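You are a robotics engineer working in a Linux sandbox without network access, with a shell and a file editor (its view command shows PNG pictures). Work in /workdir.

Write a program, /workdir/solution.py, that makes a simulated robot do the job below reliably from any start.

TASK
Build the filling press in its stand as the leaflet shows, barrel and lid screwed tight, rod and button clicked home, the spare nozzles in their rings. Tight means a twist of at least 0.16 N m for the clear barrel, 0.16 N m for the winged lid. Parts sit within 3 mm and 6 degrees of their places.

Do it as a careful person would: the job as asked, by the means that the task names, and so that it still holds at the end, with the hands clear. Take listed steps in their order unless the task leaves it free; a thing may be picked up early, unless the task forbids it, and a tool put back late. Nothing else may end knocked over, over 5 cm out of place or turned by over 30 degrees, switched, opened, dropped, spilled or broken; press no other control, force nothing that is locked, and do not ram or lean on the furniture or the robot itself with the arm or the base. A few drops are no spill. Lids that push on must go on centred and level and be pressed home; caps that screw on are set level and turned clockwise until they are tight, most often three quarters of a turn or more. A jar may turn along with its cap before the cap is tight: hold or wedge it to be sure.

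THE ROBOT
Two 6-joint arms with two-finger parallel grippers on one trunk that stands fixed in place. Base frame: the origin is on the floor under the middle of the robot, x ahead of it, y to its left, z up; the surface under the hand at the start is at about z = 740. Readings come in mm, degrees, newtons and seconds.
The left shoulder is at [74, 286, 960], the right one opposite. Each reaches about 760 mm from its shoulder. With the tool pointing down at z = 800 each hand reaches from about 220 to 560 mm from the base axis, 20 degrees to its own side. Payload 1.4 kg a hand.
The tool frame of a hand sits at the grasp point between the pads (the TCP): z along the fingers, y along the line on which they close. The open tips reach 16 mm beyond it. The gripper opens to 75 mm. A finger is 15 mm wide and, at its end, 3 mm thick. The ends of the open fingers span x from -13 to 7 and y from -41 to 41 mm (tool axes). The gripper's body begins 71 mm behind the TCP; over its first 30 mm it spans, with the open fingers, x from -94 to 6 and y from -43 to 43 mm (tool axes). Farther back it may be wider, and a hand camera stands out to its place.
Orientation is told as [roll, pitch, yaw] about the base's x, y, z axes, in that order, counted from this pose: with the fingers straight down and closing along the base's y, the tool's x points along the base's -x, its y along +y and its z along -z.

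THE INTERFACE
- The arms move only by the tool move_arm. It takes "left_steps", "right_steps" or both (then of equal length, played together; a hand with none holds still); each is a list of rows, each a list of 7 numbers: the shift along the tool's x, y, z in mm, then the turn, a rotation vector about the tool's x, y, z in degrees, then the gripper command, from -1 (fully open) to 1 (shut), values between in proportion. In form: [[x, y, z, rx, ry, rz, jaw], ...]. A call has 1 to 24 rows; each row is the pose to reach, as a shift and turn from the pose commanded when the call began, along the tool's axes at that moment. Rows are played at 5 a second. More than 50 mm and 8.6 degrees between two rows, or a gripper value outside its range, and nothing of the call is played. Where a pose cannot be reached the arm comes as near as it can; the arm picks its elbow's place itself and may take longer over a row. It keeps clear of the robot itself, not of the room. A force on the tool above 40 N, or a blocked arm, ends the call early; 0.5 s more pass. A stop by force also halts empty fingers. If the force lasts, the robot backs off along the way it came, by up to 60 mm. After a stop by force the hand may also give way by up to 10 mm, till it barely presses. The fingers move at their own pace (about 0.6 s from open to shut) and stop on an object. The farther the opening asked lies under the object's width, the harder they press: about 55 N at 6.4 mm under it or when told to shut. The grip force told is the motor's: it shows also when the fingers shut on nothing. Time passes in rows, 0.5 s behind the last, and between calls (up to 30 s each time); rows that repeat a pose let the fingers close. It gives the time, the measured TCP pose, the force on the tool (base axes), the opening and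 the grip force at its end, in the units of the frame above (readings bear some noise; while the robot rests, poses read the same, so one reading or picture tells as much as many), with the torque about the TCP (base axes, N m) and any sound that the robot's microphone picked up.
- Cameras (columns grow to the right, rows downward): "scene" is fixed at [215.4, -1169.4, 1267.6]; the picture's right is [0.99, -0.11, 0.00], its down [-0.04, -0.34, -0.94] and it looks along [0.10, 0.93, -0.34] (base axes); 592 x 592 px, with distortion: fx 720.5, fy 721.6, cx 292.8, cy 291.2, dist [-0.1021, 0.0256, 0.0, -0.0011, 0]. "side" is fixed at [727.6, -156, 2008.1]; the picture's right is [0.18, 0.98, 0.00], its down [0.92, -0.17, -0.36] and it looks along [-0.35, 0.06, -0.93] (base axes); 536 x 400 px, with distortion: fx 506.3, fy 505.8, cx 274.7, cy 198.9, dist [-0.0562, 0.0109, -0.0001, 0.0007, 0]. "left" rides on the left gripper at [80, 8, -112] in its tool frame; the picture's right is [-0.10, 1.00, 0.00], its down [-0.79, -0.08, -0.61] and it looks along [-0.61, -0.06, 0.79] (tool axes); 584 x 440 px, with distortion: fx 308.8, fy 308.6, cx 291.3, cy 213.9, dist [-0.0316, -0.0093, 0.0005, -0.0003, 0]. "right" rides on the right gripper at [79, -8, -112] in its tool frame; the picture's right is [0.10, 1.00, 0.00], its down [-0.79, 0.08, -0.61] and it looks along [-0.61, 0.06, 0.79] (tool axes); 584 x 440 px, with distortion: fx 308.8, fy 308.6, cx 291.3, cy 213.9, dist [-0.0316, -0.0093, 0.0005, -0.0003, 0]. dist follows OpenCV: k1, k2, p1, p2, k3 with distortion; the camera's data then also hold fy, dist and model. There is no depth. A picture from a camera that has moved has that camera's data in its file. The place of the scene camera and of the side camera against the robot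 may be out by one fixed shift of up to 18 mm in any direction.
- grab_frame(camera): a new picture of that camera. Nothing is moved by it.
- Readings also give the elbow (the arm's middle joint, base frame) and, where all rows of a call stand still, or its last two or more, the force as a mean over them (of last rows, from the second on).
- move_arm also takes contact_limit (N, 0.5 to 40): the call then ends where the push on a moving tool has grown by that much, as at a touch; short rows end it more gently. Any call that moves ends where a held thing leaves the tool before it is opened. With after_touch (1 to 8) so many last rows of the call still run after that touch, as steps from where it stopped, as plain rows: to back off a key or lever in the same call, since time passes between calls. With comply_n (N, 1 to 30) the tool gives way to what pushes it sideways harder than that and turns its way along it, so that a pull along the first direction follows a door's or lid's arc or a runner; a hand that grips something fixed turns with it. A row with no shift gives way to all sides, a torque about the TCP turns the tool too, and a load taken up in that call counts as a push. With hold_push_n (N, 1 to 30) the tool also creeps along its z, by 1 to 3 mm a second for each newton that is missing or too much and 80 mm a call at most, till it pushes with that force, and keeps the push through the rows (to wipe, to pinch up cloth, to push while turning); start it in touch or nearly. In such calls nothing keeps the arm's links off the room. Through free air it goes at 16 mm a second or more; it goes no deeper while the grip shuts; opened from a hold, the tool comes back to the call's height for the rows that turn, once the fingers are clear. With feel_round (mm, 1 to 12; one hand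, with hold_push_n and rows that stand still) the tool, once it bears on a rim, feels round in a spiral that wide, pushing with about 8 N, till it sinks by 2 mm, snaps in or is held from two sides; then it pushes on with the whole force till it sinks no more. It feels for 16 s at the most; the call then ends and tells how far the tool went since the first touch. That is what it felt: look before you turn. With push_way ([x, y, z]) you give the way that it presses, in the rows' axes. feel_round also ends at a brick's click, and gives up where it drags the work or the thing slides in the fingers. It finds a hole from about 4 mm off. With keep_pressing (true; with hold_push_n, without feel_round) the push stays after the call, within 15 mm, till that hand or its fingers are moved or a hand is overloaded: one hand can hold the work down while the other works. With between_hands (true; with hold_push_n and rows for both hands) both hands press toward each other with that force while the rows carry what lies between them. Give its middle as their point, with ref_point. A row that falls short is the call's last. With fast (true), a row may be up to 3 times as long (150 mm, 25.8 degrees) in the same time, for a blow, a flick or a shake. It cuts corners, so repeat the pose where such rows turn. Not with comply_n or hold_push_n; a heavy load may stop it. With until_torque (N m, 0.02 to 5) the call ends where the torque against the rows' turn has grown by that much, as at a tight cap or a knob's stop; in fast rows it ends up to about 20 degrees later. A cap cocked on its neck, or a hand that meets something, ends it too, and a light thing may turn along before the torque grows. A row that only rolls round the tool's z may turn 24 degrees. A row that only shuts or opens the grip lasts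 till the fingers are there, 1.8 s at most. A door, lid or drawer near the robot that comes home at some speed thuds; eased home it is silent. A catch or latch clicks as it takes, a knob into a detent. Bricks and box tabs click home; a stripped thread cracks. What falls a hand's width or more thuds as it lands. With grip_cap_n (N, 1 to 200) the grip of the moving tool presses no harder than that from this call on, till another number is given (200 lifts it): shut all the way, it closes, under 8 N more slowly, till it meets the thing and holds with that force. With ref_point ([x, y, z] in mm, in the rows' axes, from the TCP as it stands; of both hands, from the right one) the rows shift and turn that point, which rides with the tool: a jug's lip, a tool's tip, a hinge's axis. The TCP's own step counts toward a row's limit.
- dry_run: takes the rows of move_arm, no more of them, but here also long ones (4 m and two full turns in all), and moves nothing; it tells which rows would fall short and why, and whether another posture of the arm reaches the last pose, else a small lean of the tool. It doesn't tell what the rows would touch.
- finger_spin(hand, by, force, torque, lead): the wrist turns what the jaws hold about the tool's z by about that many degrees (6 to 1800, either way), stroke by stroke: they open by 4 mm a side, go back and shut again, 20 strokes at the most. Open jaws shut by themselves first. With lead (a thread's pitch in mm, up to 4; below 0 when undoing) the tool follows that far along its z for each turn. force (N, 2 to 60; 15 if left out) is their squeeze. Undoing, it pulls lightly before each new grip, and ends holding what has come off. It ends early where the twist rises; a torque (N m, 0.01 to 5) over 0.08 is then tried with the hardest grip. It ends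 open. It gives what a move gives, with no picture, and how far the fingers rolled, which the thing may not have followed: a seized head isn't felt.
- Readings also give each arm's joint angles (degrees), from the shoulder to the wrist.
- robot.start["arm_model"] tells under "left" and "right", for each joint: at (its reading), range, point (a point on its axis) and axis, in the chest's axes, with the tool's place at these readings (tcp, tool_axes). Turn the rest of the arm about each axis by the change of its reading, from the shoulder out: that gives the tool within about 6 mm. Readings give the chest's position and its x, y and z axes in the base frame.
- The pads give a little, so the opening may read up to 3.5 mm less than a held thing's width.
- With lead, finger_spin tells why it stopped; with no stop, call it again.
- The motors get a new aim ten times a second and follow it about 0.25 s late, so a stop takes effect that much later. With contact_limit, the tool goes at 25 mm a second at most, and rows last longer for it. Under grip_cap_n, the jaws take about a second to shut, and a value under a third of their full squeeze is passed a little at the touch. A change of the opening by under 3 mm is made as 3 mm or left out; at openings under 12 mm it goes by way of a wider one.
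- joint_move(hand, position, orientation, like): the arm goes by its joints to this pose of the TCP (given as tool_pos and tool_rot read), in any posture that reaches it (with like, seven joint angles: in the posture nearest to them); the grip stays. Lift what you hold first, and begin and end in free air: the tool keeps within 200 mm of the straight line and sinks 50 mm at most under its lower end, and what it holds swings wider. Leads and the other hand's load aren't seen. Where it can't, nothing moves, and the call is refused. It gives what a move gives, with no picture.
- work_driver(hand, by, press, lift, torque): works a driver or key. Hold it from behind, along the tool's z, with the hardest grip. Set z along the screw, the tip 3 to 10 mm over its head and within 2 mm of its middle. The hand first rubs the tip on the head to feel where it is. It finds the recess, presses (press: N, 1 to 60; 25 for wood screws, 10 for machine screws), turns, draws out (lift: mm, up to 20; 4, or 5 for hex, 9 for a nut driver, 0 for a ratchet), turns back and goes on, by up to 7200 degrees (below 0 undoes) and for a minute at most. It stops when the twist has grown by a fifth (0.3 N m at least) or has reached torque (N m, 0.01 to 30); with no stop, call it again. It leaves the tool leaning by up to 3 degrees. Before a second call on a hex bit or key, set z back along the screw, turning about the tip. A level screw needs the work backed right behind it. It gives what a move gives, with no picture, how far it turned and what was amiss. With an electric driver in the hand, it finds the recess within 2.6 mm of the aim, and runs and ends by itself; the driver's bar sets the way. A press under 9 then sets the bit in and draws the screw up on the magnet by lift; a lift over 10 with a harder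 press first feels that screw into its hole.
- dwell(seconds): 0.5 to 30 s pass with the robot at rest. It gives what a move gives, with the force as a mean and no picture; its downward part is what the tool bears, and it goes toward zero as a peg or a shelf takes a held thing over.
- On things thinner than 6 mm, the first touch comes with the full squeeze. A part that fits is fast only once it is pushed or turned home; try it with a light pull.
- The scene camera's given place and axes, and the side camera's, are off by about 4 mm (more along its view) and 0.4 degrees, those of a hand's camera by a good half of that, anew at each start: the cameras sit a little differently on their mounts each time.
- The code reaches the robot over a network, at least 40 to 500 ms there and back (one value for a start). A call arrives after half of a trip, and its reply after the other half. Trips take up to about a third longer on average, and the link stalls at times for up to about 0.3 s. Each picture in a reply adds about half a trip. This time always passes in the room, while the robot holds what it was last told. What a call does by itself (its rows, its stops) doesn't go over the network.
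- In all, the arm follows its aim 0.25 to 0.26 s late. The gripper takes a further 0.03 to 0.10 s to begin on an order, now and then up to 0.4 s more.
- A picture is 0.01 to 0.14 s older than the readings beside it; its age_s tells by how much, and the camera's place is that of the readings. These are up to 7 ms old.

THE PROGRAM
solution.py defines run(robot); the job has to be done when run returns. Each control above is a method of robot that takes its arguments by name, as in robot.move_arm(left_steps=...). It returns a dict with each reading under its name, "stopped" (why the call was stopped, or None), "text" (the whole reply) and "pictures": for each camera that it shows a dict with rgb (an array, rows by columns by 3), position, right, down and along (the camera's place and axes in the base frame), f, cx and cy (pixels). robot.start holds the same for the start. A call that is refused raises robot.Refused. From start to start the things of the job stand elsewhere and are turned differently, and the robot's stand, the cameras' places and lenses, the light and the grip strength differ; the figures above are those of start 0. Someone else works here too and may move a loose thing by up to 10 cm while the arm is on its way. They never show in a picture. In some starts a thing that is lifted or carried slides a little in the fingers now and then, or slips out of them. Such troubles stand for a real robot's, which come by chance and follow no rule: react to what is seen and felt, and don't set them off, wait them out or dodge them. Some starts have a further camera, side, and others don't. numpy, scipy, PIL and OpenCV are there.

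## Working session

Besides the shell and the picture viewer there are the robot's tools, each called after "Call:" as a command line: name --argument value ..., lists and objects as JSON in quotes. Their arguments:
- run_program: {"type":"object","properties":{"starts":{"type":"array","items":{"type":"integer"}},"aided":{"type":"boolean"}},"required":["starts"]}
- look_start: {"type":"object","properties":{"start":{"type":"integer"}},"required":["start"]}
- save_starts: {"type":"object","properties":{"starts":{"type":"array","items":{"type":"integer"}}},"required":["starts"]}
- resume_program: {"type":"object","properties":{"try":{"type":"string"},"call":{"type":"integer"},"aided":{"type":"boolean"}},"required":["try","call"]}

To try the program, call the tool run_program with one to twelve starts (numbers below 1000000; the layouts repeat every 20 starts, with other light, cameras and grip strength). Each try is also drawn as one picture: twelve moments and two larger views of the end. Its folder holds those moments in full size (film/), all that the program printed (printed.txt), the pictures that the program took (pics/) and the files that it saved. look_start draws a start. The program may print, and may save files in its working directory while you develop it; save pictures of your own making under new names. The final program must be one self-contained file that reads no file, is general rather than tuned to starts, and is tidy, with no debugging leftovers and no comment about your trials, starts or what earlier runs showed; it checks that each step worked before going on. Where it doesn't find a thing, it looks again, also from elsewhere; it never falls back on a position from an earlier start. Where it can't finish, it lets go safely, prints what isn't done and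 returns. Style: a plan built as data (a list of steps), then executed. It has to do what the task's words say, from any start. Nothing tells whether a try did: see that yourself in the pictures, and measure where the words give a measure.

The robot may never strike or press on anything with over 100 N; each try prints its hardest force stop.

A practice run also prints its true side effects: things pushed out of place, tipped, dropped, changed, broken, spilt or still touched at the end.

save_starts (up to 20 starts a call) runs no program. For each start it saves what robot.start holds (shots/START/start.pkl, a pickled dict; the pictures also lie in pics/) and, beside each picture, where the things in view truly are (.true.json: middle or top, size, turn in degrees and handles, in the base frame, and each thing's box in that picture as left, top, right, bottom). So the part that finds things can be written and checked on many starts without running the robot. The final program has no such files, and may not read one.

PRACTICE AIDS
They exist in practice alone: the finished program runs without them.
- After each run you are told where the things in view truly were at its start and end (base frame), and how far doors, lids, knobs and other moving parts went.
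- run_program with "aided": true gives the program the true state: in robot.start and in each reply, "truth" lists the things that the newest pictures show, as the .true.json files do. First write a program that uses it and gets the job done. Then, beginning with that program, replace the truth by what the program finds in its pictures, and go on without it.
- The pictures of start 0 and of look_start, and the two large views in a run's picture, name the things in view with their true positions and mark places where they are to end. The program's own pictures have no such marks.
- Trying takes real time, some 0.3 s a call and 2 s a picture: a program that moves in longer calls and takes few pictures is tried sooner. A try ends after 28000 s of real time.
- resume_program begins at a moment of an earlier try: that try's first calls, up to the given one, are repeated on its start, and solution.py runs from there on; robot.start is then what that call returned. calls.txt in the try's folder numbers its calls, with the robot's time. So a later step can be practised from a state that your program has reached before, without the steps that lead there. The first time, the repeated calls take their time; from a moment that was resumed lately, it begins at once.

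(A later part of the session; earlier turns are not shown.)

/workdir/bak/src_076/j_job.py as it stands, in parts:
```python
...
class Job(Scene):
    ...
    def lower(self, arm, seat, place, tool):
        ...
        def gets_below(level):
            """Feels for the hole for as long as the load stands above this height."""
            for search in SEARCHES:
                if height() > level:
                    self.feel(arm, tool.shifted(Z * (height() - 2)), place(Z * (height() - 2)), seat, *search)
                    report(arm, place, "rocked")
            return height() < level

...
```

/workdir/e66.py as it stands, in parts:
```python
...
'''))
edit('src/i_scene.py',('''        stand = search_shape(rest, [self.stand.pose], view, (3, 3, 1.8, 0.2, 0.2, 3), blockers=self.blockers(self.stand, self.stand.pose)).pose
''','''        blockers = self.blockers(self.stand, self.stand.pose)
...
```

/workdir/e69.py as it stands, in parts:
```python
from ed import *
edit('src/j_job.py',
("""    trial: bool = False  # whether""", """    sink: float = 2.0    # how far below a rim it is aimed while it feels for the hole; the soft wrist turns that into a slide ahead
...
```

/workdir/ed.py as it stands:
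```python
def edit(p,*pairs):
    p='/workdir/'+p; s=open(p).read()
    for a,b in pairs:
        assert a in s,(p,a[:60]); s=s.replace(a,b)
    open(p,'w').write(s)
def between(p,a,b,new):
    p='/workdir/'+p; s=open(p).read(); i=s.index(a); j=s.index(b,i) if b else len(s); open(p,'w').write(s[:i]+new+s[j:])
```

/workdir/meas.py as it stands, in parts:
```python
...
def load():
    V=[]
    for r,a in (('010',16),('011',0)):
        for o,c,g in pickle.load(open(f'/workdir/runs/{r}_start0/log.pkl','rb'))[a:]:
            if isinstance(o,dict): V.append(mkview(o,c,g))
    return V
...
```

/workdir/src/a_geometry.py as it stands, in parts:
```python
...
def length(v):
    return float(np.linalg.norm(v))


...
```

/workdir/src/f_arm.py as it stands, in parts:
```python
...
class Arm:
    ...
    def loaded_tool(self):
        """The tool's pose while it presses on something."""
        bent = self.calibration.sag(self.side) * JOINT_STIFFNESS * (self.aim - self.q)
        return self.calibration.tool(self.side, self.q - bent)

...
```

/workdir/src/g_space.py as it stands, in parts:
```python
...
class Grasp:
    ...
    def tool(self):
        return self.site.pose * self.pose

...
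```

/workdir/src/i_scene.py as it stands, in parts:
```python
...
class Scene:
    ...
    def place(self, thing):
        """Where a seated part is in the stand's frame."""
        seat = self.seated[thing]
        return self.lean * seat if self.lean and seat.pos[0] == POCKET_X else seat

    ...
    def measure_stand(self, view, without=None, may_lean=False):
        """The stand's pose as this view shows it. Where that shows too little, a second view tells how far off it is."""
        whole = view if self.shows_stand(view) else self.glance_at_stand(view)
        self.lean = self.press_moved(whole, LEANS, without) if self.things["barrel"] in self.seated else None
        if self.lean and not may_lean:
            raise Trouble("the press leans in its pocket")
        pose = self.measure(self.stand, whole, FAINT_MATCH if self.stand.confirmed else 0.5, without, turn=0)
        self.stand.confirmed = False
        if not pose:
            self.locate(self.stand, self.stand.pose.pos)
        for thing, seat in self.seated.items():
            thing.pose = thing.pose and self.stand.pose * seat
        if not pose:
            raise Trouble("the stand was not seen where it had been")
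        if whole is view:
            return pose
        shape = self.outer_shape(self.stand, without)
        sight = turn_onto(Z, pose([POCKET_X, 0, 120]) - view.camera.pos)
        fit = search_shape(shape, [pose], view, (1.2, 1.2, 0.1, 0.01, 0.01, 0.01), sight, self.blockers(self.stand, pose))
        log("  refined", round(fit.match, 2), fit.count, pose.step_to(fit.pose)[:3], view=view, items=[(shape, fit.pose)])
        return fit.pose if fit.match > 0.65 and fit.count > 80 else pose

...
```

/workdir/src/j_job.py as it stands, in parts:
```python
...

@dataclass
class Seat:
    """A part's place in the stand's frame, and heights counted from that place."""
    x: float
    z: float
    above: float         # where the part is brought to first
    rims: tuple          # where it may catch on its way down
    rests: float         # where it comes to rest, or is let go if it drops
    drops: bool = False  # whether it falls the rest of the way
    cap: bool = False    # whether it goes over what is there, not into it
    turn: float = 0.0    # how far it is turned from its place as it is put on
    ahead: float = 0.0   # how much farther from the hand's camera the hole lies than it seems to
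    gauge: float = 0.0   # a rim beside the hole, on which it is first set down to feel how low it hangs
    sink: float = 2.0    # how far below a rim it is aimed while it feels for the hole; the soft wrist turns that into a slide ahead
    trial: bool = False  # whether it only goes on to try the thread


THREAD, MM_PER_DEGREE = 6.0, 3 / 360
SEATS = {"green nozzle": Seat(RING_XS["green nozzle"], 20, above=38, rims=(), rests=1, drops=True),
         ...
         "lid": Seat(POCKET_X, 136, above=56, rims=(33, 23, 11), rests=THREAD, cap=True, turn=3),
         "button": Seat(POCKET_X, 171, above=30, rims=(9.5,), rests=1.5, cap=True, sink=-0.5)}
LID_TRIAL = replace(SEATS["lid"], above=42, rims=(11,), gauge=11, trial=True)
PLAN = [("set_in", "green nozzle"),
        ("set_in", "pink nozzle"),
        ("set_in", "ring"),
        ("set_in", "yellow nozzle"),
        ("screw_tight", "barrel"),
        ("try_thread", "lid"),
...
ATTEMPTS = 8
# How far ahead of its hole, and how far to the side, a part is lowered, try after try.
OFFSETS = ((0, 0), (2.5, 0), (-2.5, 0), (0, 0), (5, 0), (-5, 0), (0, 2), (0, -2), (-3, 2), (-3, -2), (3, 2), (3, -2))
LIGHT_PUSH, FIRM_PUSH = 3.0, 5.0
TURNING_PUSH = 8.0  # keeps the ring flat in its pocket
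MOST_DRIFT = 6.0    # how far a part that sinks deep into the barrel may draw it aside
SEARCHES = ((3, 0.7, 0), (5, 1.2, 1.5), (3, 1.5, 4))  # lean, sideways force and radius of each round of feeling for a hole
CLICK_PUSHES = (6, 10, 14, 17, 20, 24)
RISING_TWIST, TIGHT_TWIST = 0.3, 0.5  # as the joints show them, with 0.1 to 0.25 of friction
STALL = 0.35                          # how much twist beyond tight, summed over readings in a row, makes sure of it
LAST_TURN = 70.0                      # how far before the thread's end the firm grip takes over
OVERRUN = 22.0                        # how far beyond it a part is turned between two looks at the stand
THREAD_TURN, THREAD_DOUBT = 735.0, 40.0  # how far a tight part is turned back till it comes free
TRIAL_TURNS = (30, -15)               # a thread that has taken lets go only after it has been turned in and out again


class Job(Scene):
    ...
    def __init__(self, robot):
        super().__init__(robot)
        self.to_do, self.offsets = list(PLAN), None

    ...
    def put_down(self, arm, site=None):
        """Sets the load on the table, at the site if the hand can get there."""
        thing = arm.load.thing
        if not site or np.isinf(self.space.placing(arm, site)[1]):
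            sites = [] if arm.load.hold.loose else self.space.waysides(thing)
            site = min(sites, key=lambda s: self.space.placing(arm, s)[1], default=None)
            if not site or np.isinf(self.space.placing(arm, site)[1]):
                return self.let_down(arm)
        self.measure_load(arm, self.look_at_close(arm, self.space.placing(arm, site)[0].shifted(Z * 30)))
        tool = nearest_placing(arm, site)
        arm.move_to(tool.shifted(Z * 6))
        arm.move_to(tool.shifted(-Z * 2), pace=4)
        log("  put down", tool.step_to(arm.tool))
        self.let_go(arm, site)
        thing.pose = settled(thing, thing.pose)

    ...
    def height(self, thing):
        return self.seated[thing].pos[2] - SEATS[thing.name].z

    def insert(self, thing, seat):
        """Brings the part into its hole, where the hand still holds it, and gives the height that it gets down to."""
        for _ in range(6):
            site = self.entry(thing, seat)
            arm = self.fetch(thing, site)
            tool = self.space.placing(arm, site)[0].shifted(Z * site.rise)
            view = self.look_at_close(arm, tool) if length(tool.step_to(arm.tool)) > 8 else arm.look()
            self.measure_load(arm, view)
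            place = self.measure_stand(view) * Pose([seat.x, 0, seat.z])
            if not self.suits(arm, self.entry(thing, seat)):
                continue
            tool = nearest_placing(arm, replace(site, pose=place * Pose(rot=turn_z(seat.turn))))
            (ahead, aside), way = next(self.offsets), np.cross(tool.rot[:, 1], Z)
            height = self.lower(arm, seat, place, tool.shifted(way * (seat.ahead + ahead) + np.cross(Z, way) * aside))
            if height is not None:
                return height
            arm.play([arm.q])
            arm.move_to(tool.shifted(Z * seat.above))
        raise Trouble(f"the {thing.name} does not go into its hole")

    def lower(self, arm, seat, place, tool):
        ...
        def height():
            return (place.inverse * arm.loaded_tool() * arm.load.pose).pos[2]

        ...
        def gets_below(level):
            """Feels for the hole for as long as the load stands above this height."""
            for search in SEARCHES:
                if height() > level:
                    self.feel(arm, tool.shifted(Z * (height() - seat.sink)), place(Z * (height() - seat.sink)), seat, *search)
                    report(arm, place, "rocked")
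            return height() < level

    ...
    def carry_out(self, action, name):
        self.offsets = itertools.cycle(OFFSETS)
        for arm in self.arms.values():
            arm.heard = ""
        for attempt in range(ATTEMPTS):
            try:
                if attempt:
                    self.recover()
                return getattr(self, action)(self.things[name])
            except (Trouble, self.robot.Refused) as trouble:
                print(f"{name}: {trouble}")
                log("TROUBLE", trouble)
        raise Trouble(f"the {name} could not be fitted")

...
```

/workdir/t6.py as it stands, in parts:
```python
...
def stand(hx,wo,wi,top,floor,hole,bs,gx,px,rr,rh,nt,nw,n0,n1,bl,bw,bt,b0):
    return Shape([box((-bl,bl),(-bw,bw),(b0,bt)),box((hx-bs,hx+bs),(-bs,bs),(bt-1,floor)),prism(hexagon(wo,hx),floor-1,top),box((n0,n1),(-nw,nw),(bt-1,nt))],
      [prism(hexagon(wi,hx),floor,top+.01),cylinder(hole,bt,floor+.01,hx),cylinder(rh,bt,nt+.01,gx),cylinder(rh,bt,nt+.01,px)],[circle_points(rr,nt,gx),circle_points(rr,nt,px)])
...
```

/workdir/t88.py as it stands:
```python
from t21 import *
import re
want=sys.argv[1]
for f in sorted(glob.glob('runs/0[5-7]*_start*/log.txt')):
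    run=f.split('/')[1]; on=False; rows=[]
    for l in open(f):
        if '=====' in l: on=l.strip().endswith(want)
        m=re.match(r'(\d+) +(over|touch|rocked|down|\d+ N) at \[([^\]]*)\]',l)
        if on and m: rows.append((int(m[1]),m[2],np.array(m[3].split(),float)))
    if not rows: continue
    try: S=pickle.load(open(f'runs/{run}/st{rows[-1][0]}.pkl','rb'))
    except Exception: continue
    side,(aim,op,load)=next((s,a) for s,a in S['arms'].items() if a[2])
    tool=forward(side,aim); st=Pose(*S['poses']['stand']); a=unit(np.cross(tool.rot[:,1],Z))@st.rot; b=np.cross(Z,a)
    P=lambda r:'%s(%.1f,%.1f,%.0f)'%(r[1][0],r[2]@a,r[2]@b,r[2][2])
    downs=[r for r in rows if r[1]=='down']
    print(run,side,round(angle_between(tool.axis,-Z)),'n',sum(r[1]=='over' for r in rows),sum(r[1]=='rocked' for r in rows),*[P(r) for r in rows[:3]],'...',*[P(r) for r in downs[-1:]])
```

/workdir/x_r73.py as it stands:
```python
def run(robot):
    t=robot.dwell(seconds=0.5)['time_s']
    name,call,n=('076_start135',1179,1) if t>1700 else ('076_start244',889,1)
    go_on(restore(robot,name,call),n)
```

```bash
cd /workdir && for d in runs/06[0-5]_start* runs/07[2-6]_start*; do [ -f $d/log.txt ] && awk -v d=$d '/=====/{s=$3" "$4} /refined/&&$3<0.66{print d,s,$0}' $d/log.txt | sed 's/  */ /g' | cut -c6-170; done | grep -v button; python3 t88.py "click_home rod" | tail -30; grep -h -E " N at" runs/06[0-5]_start*/log.txt runs/07[2-6]_start*/log.txt | sed -E 's/.* N at \[ *([-0-9.]+) +([-0-9.]+) +([-0-9.]+) *\].*/\1 \2/' | awk '{printf "%.0f\n", sqrt($1*$1+$2*$2)}' | sort -n | uniq -c
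```

```text
061_start70 set_in piston 851 refined 0.6 235 [ 0.72 -1.11 -0.13]
062_start50 click_home rod 944 refined 0.0 0 [0. 0. 0.]
062_start51 screw_tight barrel 367 refined 0.51 251 [-0.08 -0.34 -0.33]
062_start51 screw_tight barrel 386 refined 0.58 330 [-0.07 -0.17 -0.13]
062_start51 screw_tight barrel 458 refined 0.5 332 [ 0.21 -0.79 -0.1 ]
062_start51 screw_tight barrel 474 refined 0.51 325 [-0.23 -0.86 -0.69]
062_start54 click_home rod 543 refined 0.63 41 [-0.66 0.15 -0.65]
062_start54 click_home rod 624 refined 0.62 48 [ 1.61 1.75 -0.3 ]
062_start54 click_home rod 812 refined 0.58 36 [-1.62 -1.26 -0.31]
062_start54 click_home rod 892 refined 0.43 21 [-0.44 0.41 -0.19]
062_start57 click_home rod 899 refined 0.0 0 [-1.17 1.19 -0.45]
064_start54 click_home rod 513 refined 0.48 23 [-0.52 -0.11 -0.64]
064_start54 click_home rod 615 refined 0.62 29 [-0.77 -0.84 0.13]
064_start54 click_home rod 636 refined 0.63 195 [-1.01 -0.42 -0.72]
064_start58 screw_tight barrel 249 refined 0.61 334 [ 1.17 -0.18 0.06]
064_start58 screw_tight barrel 265 refined 0.64 317 [ 1.62 -0.42 -0.12]
064_start58 screw_tight barrel 282 refined 0.58 336 [ 0.23 -0.05 -0.01]
064_start58 screw_tight barrel 315 refined 0.55 305 [ 0.43 -0.23 -0.17]
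064_start58 screw_tight barrel 333 refined 0.47 342 [-0.02 0.19 0.22]
064_start58 try_thread lid 411 refined 0.55 246 [0.17 0.12 0.25]
064_start58 set_in piston 463 refined 0.62 237 [ 1.45 -2.19 0.07]
064_start58 set_in piston 483 refined 0.59 237 [ 0.57 -0.29 0.38]
064_start58 click_home rod 602 refined 0.0 0 [0. 0. 0.]
064_start58 screw_tight lid 722 refined 0.58 279 [ 0.16 -0.12 -0.01]
064_start65 set_in piston 464 refined 0.63 231 [ 0.64 -1.39 -0.31]
064_start65 set_in piston 483 refined 0.62 231 [ 0.84 -1.49 -0.07]
064_start65 click_home rod 904 refined 0.58 36 [0.74 0. 0.81]
064_start65 click_home rod 957 refined 0.44 16 [-1.21 1.42 -0.41]
064_start65 click_home rod 1011 refined 0.48 23 [-0.3 0.53 0.02]
064_start76 click_home rod 794 refined 0.61 31 [-0.83 -0.5 -0.16]
065_start75 set_in piston 884 refined 0.55 225 [-0.06 -1.06 -0.79]
065_start75 set_in piston 904 refined 0.52 233 [ 0.33 -1.19 -0.42]
065_start75 screw_tight lid 1143 refined 0.41 299 [-1.05 1.05 0.35]
065_start77 set_in piston 718 refined 0.65 240 [ 0.5 -0.9 -0.09]
072_start124 screw_tight barrel 323 refined 0.64 244 [ 0.36 -1.13 0.12]
072_start124 screw_tight barrel 344 refined 0.58 238 [-0.36 -0.23 -0.84]
072_start124 screw_tight barrel 362 refined 0.53 253 [-0.06 0.01 -0.18]
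072_start124 screw_tight barrel 379 refined 0.64 247 [ 0.06 -0.41 -0.11]
072_start124 screw_tight barrel 399 refined 0.58 242 [-0.14 -0.05 -0.4 ]
072_start124 screw_tight barrel 417 refined 0.63 254 [ 0.13 -0.36 0.05]
072_start124 screw_tight barrel 477 refined 0.65 240 [-0.15 -0.72 -0.64]
072_start124 screw_tight barrel 495 refined 0.62 242 [-0.24 0.05 -0.6 ]
072_start124 screw_tight barrel 528 refined 0.65 243 [-0.23 -0.35 -0.53]
072_start124 try_thread lid 570 refined 0.65 196 [ 0.36 1.45 -0.29]
072_start124 click_home rod 682 refined 0.6 206 [ 0.37 1.16 -0.21]
072_start124 screw_tight lid 867 refined 0.39 301 [ 1.45 -0.46 2.03]
072_start144 screw_tight barrel 515 refined 0.62 242 [-0.1 -0.58 -0.57]
072_start144 screw_tight barrel 531 refined 0.6 239 [-0.05 -0.66 -0.5 ]
072_start144 try_thread lid 637 refined 0.65 200 [ 0.1 1.17 -0.58]
072_start144 click_home rod 726 refined 0.59 59 [-1.61 -0.62 -1.38]
072_start144 click_home rod 748 refined 0.64 198 [-0.36 0.89 -1.11]
072_start144 screw_tight lid 1032 refined 0.44 289 [0.71 0.3 1.43]
072_start184 screw_tight barrel 356 refined 0.2 241 [-1.03 2.66 -1.7 ]
072_start184 screw_tight barrel 379 refined 0.23 253 [-0.11 1.68 0.24]
072_start184 screw_tight barrel 401 refined 0.13 252 [0.01 0.06 0.06]
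072_start184 screw_tight barrel 425 refined 0.17 258 [-0.27 1.15 -0.3 ]
073_start184 screw_tight barrel 366 refined 0.63 241 [-0.11 -0.94 -0.66]
073_start184 screw_tight barrel 508 refined 0.65 248 [-0.04 0.24 -0.06]
075_start144 screw_tight lid 947 refined 0.37 303 [2.32 0.04 1.65]
075_start144 screw_tight lid 975 refined 0.35 254 [-1.56 1.22 -1.16]
076_start105 screw_tight barrel 296 refined 0.56 244 [-0.56 -0.62 -1.21]
076_start105 screw_tight barrel 316 refined 0.52 246 [-0.39 -0.56 -1. ]
076_start135 screw_tight barrel 284 refined 0.58 262 [-0.41 0.56 -0.56]
076_start135 screw_tight barrel 356 refined 0.57 253 [-0.35 0.1 -0.53]
076_start135 try_thread lid 480 refined 0.63 331 [ 0.85 3.07 -0.49]
076_start135 screw_tight barrel 717 refined 0.59 259 [-0.42 1.1 -0.39]
076_start135 screw_tight barrel 733 refined 0.63 271 [-0.37 -0.06 -0.65]
076_start135 screw_tight barrel 752 refined 0.65 269 [-0.5 -0.18 -0.9 ]
076_start135 screw_tight barrel 768 refined 0.62 256 [-0.59 0.54 -0.82]
076_start135 screw_tight barrel 805 refined 0.6 272 [-0.25 0.05 -0.46]
076_start135 screw_tight barrel 840 refined 0.65 286 [-0.2 -0.27 -0.38]
076_start135 set_in piston 933 refined 0.53 232 [ 0.09 -1.29 -0.73]
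076_start135 set_in piston 952 refined 0.57 239 [ 0.12 -0.59 -0.25]
076_start135 click_home rod 994 refined 0.62 246 [-0.16 0.65 -0.54]
076_start155 screw_tight barrel 278 refined 0.64 250 [-0.13 1.19 -0.29]
076_start155 screw_tight barrel 296 refined 0.64 250 [-0.08 1.37 -0.17]
076_start155 screw_tight barrel 313 refined 0.65 250 [-0.12 0.77 -0.18]
076_start155 screw_tight barrel 385 refined 0.65 250 [-0.12 1.26 -0.27]
076_start155 screw_tight barrel 402 refined 0.65 248 [-0.44 0.66 -0.54]
076_start155 try_thread lid 471 refined 0.62 272 [ 0.81 2.66 -0.41]
076_start155 screw_tight barrel 693 refined 0.0 0 [0. 0. 0.]
076_start155 set_in piston 929 refined 0.64 233 [-0.21 -0.46 -0.61]
076_start155 screw_tight lid 1168 refined 0.46 287 [ 1.53 -0.19 1.35]
076_start204 click_home rod 758 refined 0.65 201 [-0.8 0.07 -1.27]
076_start204 screw_tight lid 974 refined 0.34 316 [-0.26 -0.09 -0.06]
076_start224 screw_tight barrel 480 refined 0.63 244 [-0.32 -0.05 -0.8 ]
076_start224 screw_tight barrel 497 refined 0.62 244 [-0.1 -0.65 -0.55]
076_start224 screw_tight barrel 532 refined 0.64 252 [ 0.12 -0.62 -0.07]
076_start224 try_thread lid 674 refined 0.65 199 [-0.06 1.22 -0.74]
076_start224 click_home rod 793 refined 0.62 207 [-1.12 -0.11 -1.75]
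076_start224 screw_tight lid 994 refined 0.35 320 [ 2.03 -0.13 1.96]
076_start244 screw_tight barrel 374 refined 0.63 247 [-0.05 -0.65 -0.44]
076_start244 screw_tight barrel 463 refined 0.65 246 [-0.25 -0.6 -0.89]
076_start244 screw_tight barrel 482 refined 0.63 245 [-0.18 -0.62 -0.75]
076_start244 screw_tight lid 889 refined 0.45 264 [ 0.04 -0.43 -1.31]
058_start84 left 53 n 1 0 o(-3.7,-0.2,10) t(-1.2,-1.4,5) d(-1.5,-4.1,1) ... d(-1.5,-4.1,1)
060_start60 right 13 n 1 2 o(-0.6,0.1,15) t(-2.9,-0.3,8) r(-2.2,-0.1,9) ... d(2.4,-0.3,-1)
060_start61 right 27 n 1 3 o(-1.1,0.4,15) t(-4.7,1.6,6) r(-3.7,2.6,7) ... d(1.5,3.0,-3)
060_start63 left 25 n 1 2 o(-1.8,-0.3,14) t(-4.1,-0.2,9) r(-3.4,-1.9,9) ... d(1.6,-1.2,-1)
060_start66 left 29 n 1 2 o(-1.1,-0.1,17) t(-2.4,-0.2,9) r(-1.2,-2.1,10) ... d(1.0,-1.6,-0)
060_start69 left 22 n 1 0 o(0.8,0.6,16) t(0.2,-0.1,5) d(0.0,-0.2,1) ... d(0.0,-0.2,1)
061_start70 left 30 n 1 2 o(-1.9,0.0,14) t(-2.2,-0.7,10) r(-1.4,-1.3,9) ... d(1.0,-1.8,-0)
061_start72 right 58 n 2 2 o(-3.1,0.9,12) t(-0.8,0.9,2) d(-1.0,1.9,1) ... d(-0.7,-0.1,-0)
062_start50 right 65 n 1 1 o(-3.2,-0.5,12) t(1.0,-0.0,8) r(0.8,0.7,3) ... d(0.7,1.0,3)
062_start54 right 57 n 4 0 o(-3.5,-0.2,12) t(-4.9,0.2,0) d(-3.7,0.2,-2) ... d(-4.9,0.9,-1)
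062_start57 right 54 n 2 6 o(-4.9,-0.8,10) t(0.2,0.4,10) r(1.2,1.7,10) ... d(0.0,1.3,-1)
064_start54 left 56 n 2 0 o(0.1,0.5,13) t(0.0,0.0,2) d(-0.6,-0.4,-2) ... d(0.5,-2.2,-1)
064_start58 left 59 n 2 3 o(2.2,-0.1,15) t(3.1,-0.5,4) d(1.1,-2.1,-2) ... d(5.6,-1.5,-1)
064_start65 right 55 n 4 1 o(1.3,-0.1,15) t(3.7,0.5,6) d(1.5,-0.7,2) ... d(4.2,-0.8,4)
064_start68 right 15 n 1 0 o(1.1,0.4,15) t(1.5,0.4,5) d(2.1,1.3,-0) ... d(2.1,1.3,-0)
064_start76 left 59 n 1 2 o(0.8,-0.8,13) t(3.3,-0.6,8) r(5.5,-3.8,8) ... d(4.5,-1.6,-2)
065_start75 left 41 n 1 0 o(-0.3,0.2,13) t(0.7,-0.0,4) d(0.8,0.1,-0) ... d(0.8,0.1,-0)
065_start77 left 34 n 1 0 o(2.5,-0.1,14) t(2.7,-0.3,4) d(0.1,-1.7,-1) ... d(0.1,-1.7,-1)
065_start79 right 33 n 1 0 o(2.6,0.3,16) t(1.9,0.2,3) d(1.7,3.1,-2) ... d(1.7,3.1,-2)
065_start80 right 12 n 1 2 o(2.4,0.4,15) t(1.6,0.5,7) r(1.7,2.0,7) ... d(4.3,0.5,-3)
065_start81 left 28 n 1 0 o(1.3,-0.1,16) t(0.8,0.2,5) d(-3.4,-0.7,1) ... d(-3.4,-0.7,1)
065_start83 left 25 n 1 0 o(2.8,-2.0,16) t(1.6,0.1,5) d(0.5,-0.5,1) ... d(0.5,-0.5,1)
072_start124 left 53 n 1 0 o(3.1,-0.3,16) t(2.4,-0.7,4) d(1.6,-0.5,-1) ... d(1.6,-0.5,-1)
072_start144 left 53 n 1 0 o(0.1,-0.2,14) t(1.8,-0.3,5) d(1.7,-1.1,0) ... d(1.7,-1.1,0)
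076_start105 left 44 n 1 0 o(1.4,0.2,14) t(2.8,-0.6,5) d(1.7,-1.8,0) ... d(1.7,-1.8,0)
076_start135 left 41 n 1 0 o(1.7,-0.1,14) t(0.1,-0.5,2) d(-0.6,-0.5,0) ... d(-0.6,-0.5,0)
076_start155 left 40 n 1 0 o(2.1,-0.5,15) t(3.9,-0.4,6) d(2.9,-1.0,1) ... d(2.9,-1.0,1)
076_start204 left 52 n 1 1 o(3.9,-0.8,15) t(4.7,0.1,8) r(-0.5,-1.6,-1) ... d(-0.3,-2.4,-0)
076_start224 left 52 n 1 0 o(3.3,-0.1,16) t(2.7,-0.5,5) d(2.7,-1.2,-0) ... d(2.7,-1.2,-0)
076_start244 left 53 n 1 0 o(1.9,-0.2,15) t(1.2,-0.9,4) d(1.4,-1.8,-0) ... d(1.4,-1.8,-0)
     10 0
     40 1
     38 2
     57 3
     38 4
     16 5
      5 6
```

```bash
cd /workdir && cat > e70.py <<'E'
from ed import *
edit('src/j_job.py',
("""    sink: float = 2.0    # how far below a rim it is aimed while it feels for the hole; the soft wrist turns that into a slide ahead
""", ""),
("""    trial: bool = False  # whether it only goes on to try the thread
""", """    trial: bool = False  # whether it only goes on to try the thread
    searches: tuple = SEARCHES
    offsets: tuple = OFFSETS
"""),
("""@dataclass
class Seat:""", """SEARCHES = ((3, 0.7, 0), (5, 1.2, 1.5), (3, 1.5, 4))  # lean, sideways force and radius of each round of feeling for a hole
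# How far ahead of its hole, and how far to the side, a part is lowered, try after try. The rod's tip gives way
# to a button that feels round on it, so the button is lifted and set down again in finer steps instead.
OFFSETS = ((0, 0), (2.5, 0), (-2.5, 0), (0, 0), (5, 0), (-5, 0), (0, 2), (0, -2), (-3, 2), (-3, -2), (3, 2), (3, -2))
FINE_OFFSETS = ((0, 0), (-2, 0), (-3.5, 0), (1.5, 0), (-1, 1.5), (-1, -1.5), (-5, 0), (3, 0), (-3, 2), (-3, -2), (1, 2), (1, -2))


@dataclass
class Seat:"""),
("rests=1.5, cap=True, sink=-0.5)", "rests=1.5, cap=True, searches=SEARCHES[:2], offsets=FINE_OFFSETS)"),
("""# How far ahead of its hole, and how far to the side, a part is lowered, try after try.
OFFSETS = ((0, 0), (2.5, 0), (-2.5, 0), (0, 0), (5, 0), (-5, 0), (0, 2), (0, -2), (-3, 2), (-3, -2), (3, 2), (3, -2))
""", ""),
("""MOST_DRIFT = 6.0    # how far a part that sinks deep into the barrel may draw it aside
SEARCHES = ((3, 0.7, 0), (5, 1.2, 1.5), (3, 1.5, 4))  # lean, sideways force and radius of each round of feeling for a hole
""", """MOST_DRIFT = 6.0    # how far a part that sinks deep into the barrel may draw it aside
MOST_STRAY = 9.0    # a part that a push moves farther from its seat has gone beside it
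"""),
("self.to_do, self.offsets = list(PLAN), None", "self.to_do, self.tries = list(PLAN), 0"),
("""        self.offsets = itertools.cycle(OFFSETS)
""", """        self.tries = 0
"""),
("""            (ahead, aside), way = next(self.offsets), np.cross(tool.rot[:, 1], Z)
""", """            (ahead, aside), way = seat.offsets[self.tries % len(seat.offsets)], np.cross(tool.rot[:, 1], Z)
            self.tries += 1
"""),
("for search in SEARCHES:", "for search in seat.searches:"),
("height() - seat.sink)), place(Z * (height() - seat.sink))", "height() - 2)), place(Z * (height() - 2))"),
("""        thing = arm.load.thing
        for force in CLICK_PUSHES:
            if not arm.clicked:
""", """        thing = arm.load.thing
        seat = self.stand.pose * self.seated[thing]
        for force in CLICK_PUSHES:
            if not arm.clicked and length(((arm.loaded_tool() * arm.load.pose).pos - seat.pos)[:2]) < MOST_STRAY:
"""))
edit('src/i_scene.py', ("fit.match > 0.65 and fit.count > 80", "fit.match > 0.5 and fit.count > 80"))
E
python3 e70.py; sed -n 1,62p src/j_job.py; ./mk.sh x_job.py x_resume.py x_r73.py
```

```text
# ---------------------------------------------------------------- the job

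SEARCHES = ((3, 0.7, 0), (5, 1.2, 1.5), (3, 1.5, 4))  # lean, sideways force and radius of each round of feeling for a hole
# How far ahead of its hole, and how far to the side, a part is lowered, try after try. The rod's tip gives way
# to a button that feels round on it, so the button is lifted and set down again in finer steps instead.
OFFSETS = ((0, 0), (2.5, 0), (-2.5, 0), (0, 0), (5, 0), (-5, 0), (0, 2), (0, -2), (-3, 2), (-3, -2), (3, 2), (3, -2))
FINE_OFFSETS = ((0, 0), (-2, 0), (-3.5, 0), (1.5, 0), (-1, 1.5), (-1, -1.5), (-5, 0), (3, 0), (-3, 2), (-3, -2), (1, 2), (1, -2))


@dataclass
class Seat:
    """A part's place in the stand's frame, and heights counted from that place."""
    x: float
    z: float
    above: float         # where the part is brought to first
    rims: tuple          # where it may catch on its way down
    rests: float         # where it comes to rest, or is let go if it drops
    drops: bool = False  # whether it falls the rest of the way
    cap: bool = False    # whether it goes over what is there, not into it
    turn: float = 0.0    # how far it is turned from its place as it is put on
    ahead: float = 0.0   # how much farther from the hand's camera the hole lies than it seems to
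    gauge: float = 0.0   # a rim beside the hole, on which it is first set down to feel how low it hangs
    trial: bool = False  # whether it only goes on to try the thread
    searches: tuple = SEARCHES
    offsets: tuple = OFFSETS


THREAD, MM_PER_DEGREE = 6.0, 3 / 360
SEATS = {"green nozzle": Seat(RING_XS["green nozzle"], 20, above=38, rims=(), rests=1, drops=True),
         "pink nozzle": Seat(RING_XS["pink nozzle"], 20, above=38, rims=(), rests=1, drops=True),
         "ring": Seat(POCKET_X, 44, above=32, rims=(6,), rests=0),
         "yellow nozzle": Seat(POCKET_X, 23, above=50, rims=(), rests=17, drops=True),
         "barrel": Seat(POCKET_X, 47, above=38, rims=(12,), rests=THREAD, gauge=14),
         "piston": Seat(POCKET_X, 61, above=106, rims=(86,), rests=77, drops=True),
         "rod": Seat(POCKET_X, 72.7, above=86, rims=(11,), rests=1.5, ahead=3),
         "lid": Seat(POCKET_X, 136, above=56, rims=(33, 23, 11), rests=THREAD, cap=True, turn=3),
         "button": Seat(POCKET_X, 171, above=30, rims=(9.5,), rests=1.5, cap=True, searches=SEARCHES[:2], offsets=FINE_OFFSETS)}
LID_TRIAL = replace(SEATS["lid"], above=42, rims=(11,), gauge=11, trial=True)

PLAN = [("set_in", "green nozzle"),
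        ("set_in", "pink nozzle"),
        ("set_in", "ring"),
        ("set_in", "yellow nozzle"),
        ("screw_tight", "barrel"),
        ("try_thread", "lid"),
        ("set_in", "piston"),
        ("click_home", "rod"),
        ("screw_tight", "lid"),
        ("click_home", "button")]
TURNING_OVER = [("turn_over", "barrel"), ("screw_tight", "barrel"), ("try_thread", "lid")]

ATTEMPTS = 8
LIGHT_PUSH, FIRM_PUSH = 3.0, 5.0
TURNING_PUSH = 8.0  # keeps the ring flat in its pocket
MOST_DRIFT = 6.0    # how far a part that sinks deep into the barrel may draw it aside
MOST_STRAY = 9.0    # a part that a push moves farther from its seat has gone beside it
CLICK_PUSHES = (6, 10, 14, 17, 20, 24)
RISING_TWIST, TIGHT_TWIST = 0.3, 0.5  # as the joints show them, with 0.1 to 0.25 of friction
STALL = 0.35                          # how much twist beyond tight, summed over readings in a row, makes sure of it
LAST_TURN = 70.0                      # how far before the thread's end the firm grip takes over
OVERRUN = 22.0                        # how far beyond it a part is turned between two looks at the stand
THREAD_TURN, THREAD_DOUBT = 735.0, 40.0  # how far a tight part is turned back till it comes free
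```

Call:
resume_program --try "076_start135" --call 1179 --aided true

```text
start 135: the program ran to its end; ended at 1917 s after 60 calls; force stops 0; side effects: none; picture: runs/078_start135/film.png
truly, at the start (base frame, mm): press stand middle [575.0, -33.0, 765.0], turned -94.0 degrees; nozzle ring middle [496.0, 125.0, 747.0], turned 52.0 degrees; pink nozzle middle [485.0, -50.0, 759.0], turned 117.0 degrees; yellow nozzle middle [486.0, 232.0, 759.0], turned 22.0 degrees; green nozzle middle [432.0, -94.0, 759.0], turned 22.0 degrees; piston middle [357.0, -110.0, 751.0], turned 56.0 degrees; clear barrel middle [609.0, -234.0, 760.0], turned -49.0 degrees; plunger rod middle [322.0, -29.0, 798.0], turned -83.0 degrees; winged lid middle [389.0, -245.0, 751.0], turned -76.0 degrees; thumb button middle [439.0, 7.0, 752.0], turned 168.0 degrees; crank handle middle [297.0, 410.0, 756.0], turned -90.0 degrees; rubber chuck middle [297.0, 475.0, 750.0], turned -90.0 degrees; green felt pen middle [397.0, 364.0, 758.0], turned -90.0 degrees; small wheel middle [377.0, 475.0, 754.0], turned -90.0 degrees; pen rest middle [397.0, 359.0, 749.0], turned -90.0 degrees; drive wheel middle [352.0, 570.0, 753.0], turned -90.0 degrees
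truly, at the end (base frame, mm): press stand middle [573.0, -32.0, 765.0], turned -96.0 degrees; nozzle ring middle [577.0, 8.0, 791.0], turned 21.0 degrees; pink nozzle middle [566.0, -92.0, 779.0], turned 143.0 degrees; yellow nozzle middle [577.0, 7.0, 782.0], turned -44.0 degrees; green nozzle middle [571.0, -51.0, 779.0], turned 9.0 degrees; piston middle [576.0, 8.0, 812.0], turned 8.0 degrees; clear barrel middle [577.0, 8.0, 837.0], turned 121.0 degrees; plunger rod middle [576.0, 8.0, 867.0], turned -59.0 degrees; winged lid middle [577.0, 8.0, 888.0], turned -96.0 degrees; thumb button middle [576.0, 8.0, 924.0], turned -153.0 degrees; crank handle middle [297.0, 410.0, 756.0], turned -90.0 degrees; rubber chuck middle [297.0, 475.0, 750.0], turned -90.0 degrees; small wheel middle [377.0, 475.0, 754.0], turned -90.0 degrees; drive wheel middle [352.0, 570.0, 753.0], turned -90.0 degrees; green felt pen middle [397.0, 364.0, 758.0], turned -90.0 degrees; pen rest middle [397.0, 359.0, 749.0], turned -90.0 degrees
done 1238
```

```bash
cd /workdir; sed 's/  */ /g' runs/078_start135/log.txt | cut -c1-170 | head -70
```

```text
1179 ===== click_home button
1179 take button left tilt 45 12 False [441.41 5.42 740. ] to goal
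1183 measure button 0.93 141 [ 0.42 -0.11 -0.61 -0.01 0.1 -0. ] 0.93
1188 grip [ 0.07 -0.42 -0.83] [ 0.27 -0.42 -0.92] 32.3
1191 in hand 0.75 123 [ 0.95 -0.36 -0.92 0.04 -1.42 -0.16]
1195 in hand 0.88 124 [ 1.11 -0.24 -1.36 -0.01 -1.77 0.04]
1199 glance 0 80
1199 measure stand 0.84 931 [-0.99 -0.65 -0.51 0.15 0.25 -0.4 ] 0.84
1199 refined 0.69 382 [ 0.39 2.59 -0.79]
1206 over at [ 0.6 0.6 13.3] lean [0.1 0. ] yaw 0.1 F [-0.3 0.4 0.6]
1207 touch at [ 1.6 1.4 12.2] lean [ 0.9 -0.3] yaw -0.0 F [ 0.6 0.1 -0.9]
1208 rocked at [ 1. 1.9 11.5] lean [ 0.1 -0.6] yaw -0.1 F [-0.3 -0.3 -2.8]
1209 rocked at [ 2. 1.4 11.9] lean [ 0.5 -0.9] yaw -0.0 F [-0.3 0.1 -3.2]
1213 in hand 0.91 124 [ 1.04 -0.28 -1.31 -0. -1.78 0.02]
1217 glance 0 80
1217 measure stand 0.84 958 [-0.3 -0.31 -0.31 0.08 0.26 -0.07] 0.84
1217 refined 0.65 386 [-0.01 1.45 -0.69]
1223 over at [-0.5 -3. 13.9] lean [-0.1 0.1] yaw 0.0 F [-0.2 0.3 0.5]
1224 touch at [ 0.9 -0.9 10.4] lean [ 0.7 -0.2] yaw -0.1 F [ 0.7 0.1 -1. ]
1225 rocked at [-0.8 -2.5 2.7] lean [-0.9 -0. ] yaw -0.2 F [-0.5 -0.1 -1.9]
1226 down at [-0.6 -1.4 2.9] lean [ 0.3 -0.3] yaw -0.0 F [-0.1 -0.1 -2.8]
1227 6 N at [0.8 2.4 0.3] lean [0.1 0.2] yaw 0.0 F [ 0. -0.2 -3. ]
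1228 >> heard: snap
1228 10 N at [ 2.3 1.7 -0.8] lean [0. 0.1] yaw 0.0 F [-0.3 -0.2 -2.5]
1237 glance 0 80
1237 measure stand 0.84 794 [ 0.12 0.4 -0.4 0.18 0.23 0.06] 0.84
1237 refined 0.63 355 [-0.17 2.47 -1.2 ]
1237 check button 0.94 141 [-1.13 0.69 0.79 -0.38 -0.06 -0.65]
1237 truth ([576.0, 8.0, 924.0], [911.0, 936.0], -153.0, 0)
```

```bash
cd /workdir && python3 final.py && cp solution.py bak/final_079.py && rm -rf bak/src_079 && cp -r src bak/src_079 && wc -l solution.py && grep -n -E "log\(|SPY|#DEV|report\(|open\(|pickle" solution.py; awk 'length>140' solution.py | wc -l; python3 -m pyflakes solution.py 2>/dev/null | head
```

```text
unbound set()
unused ['_', '__call__', '__mul__', 'click_home', 'run', 'screw_tight', 'set_in', 'try_thread', 'turn_over']
 unused in outline {'eye'}
2452 lines; long: []
2451 solution.py
0
```

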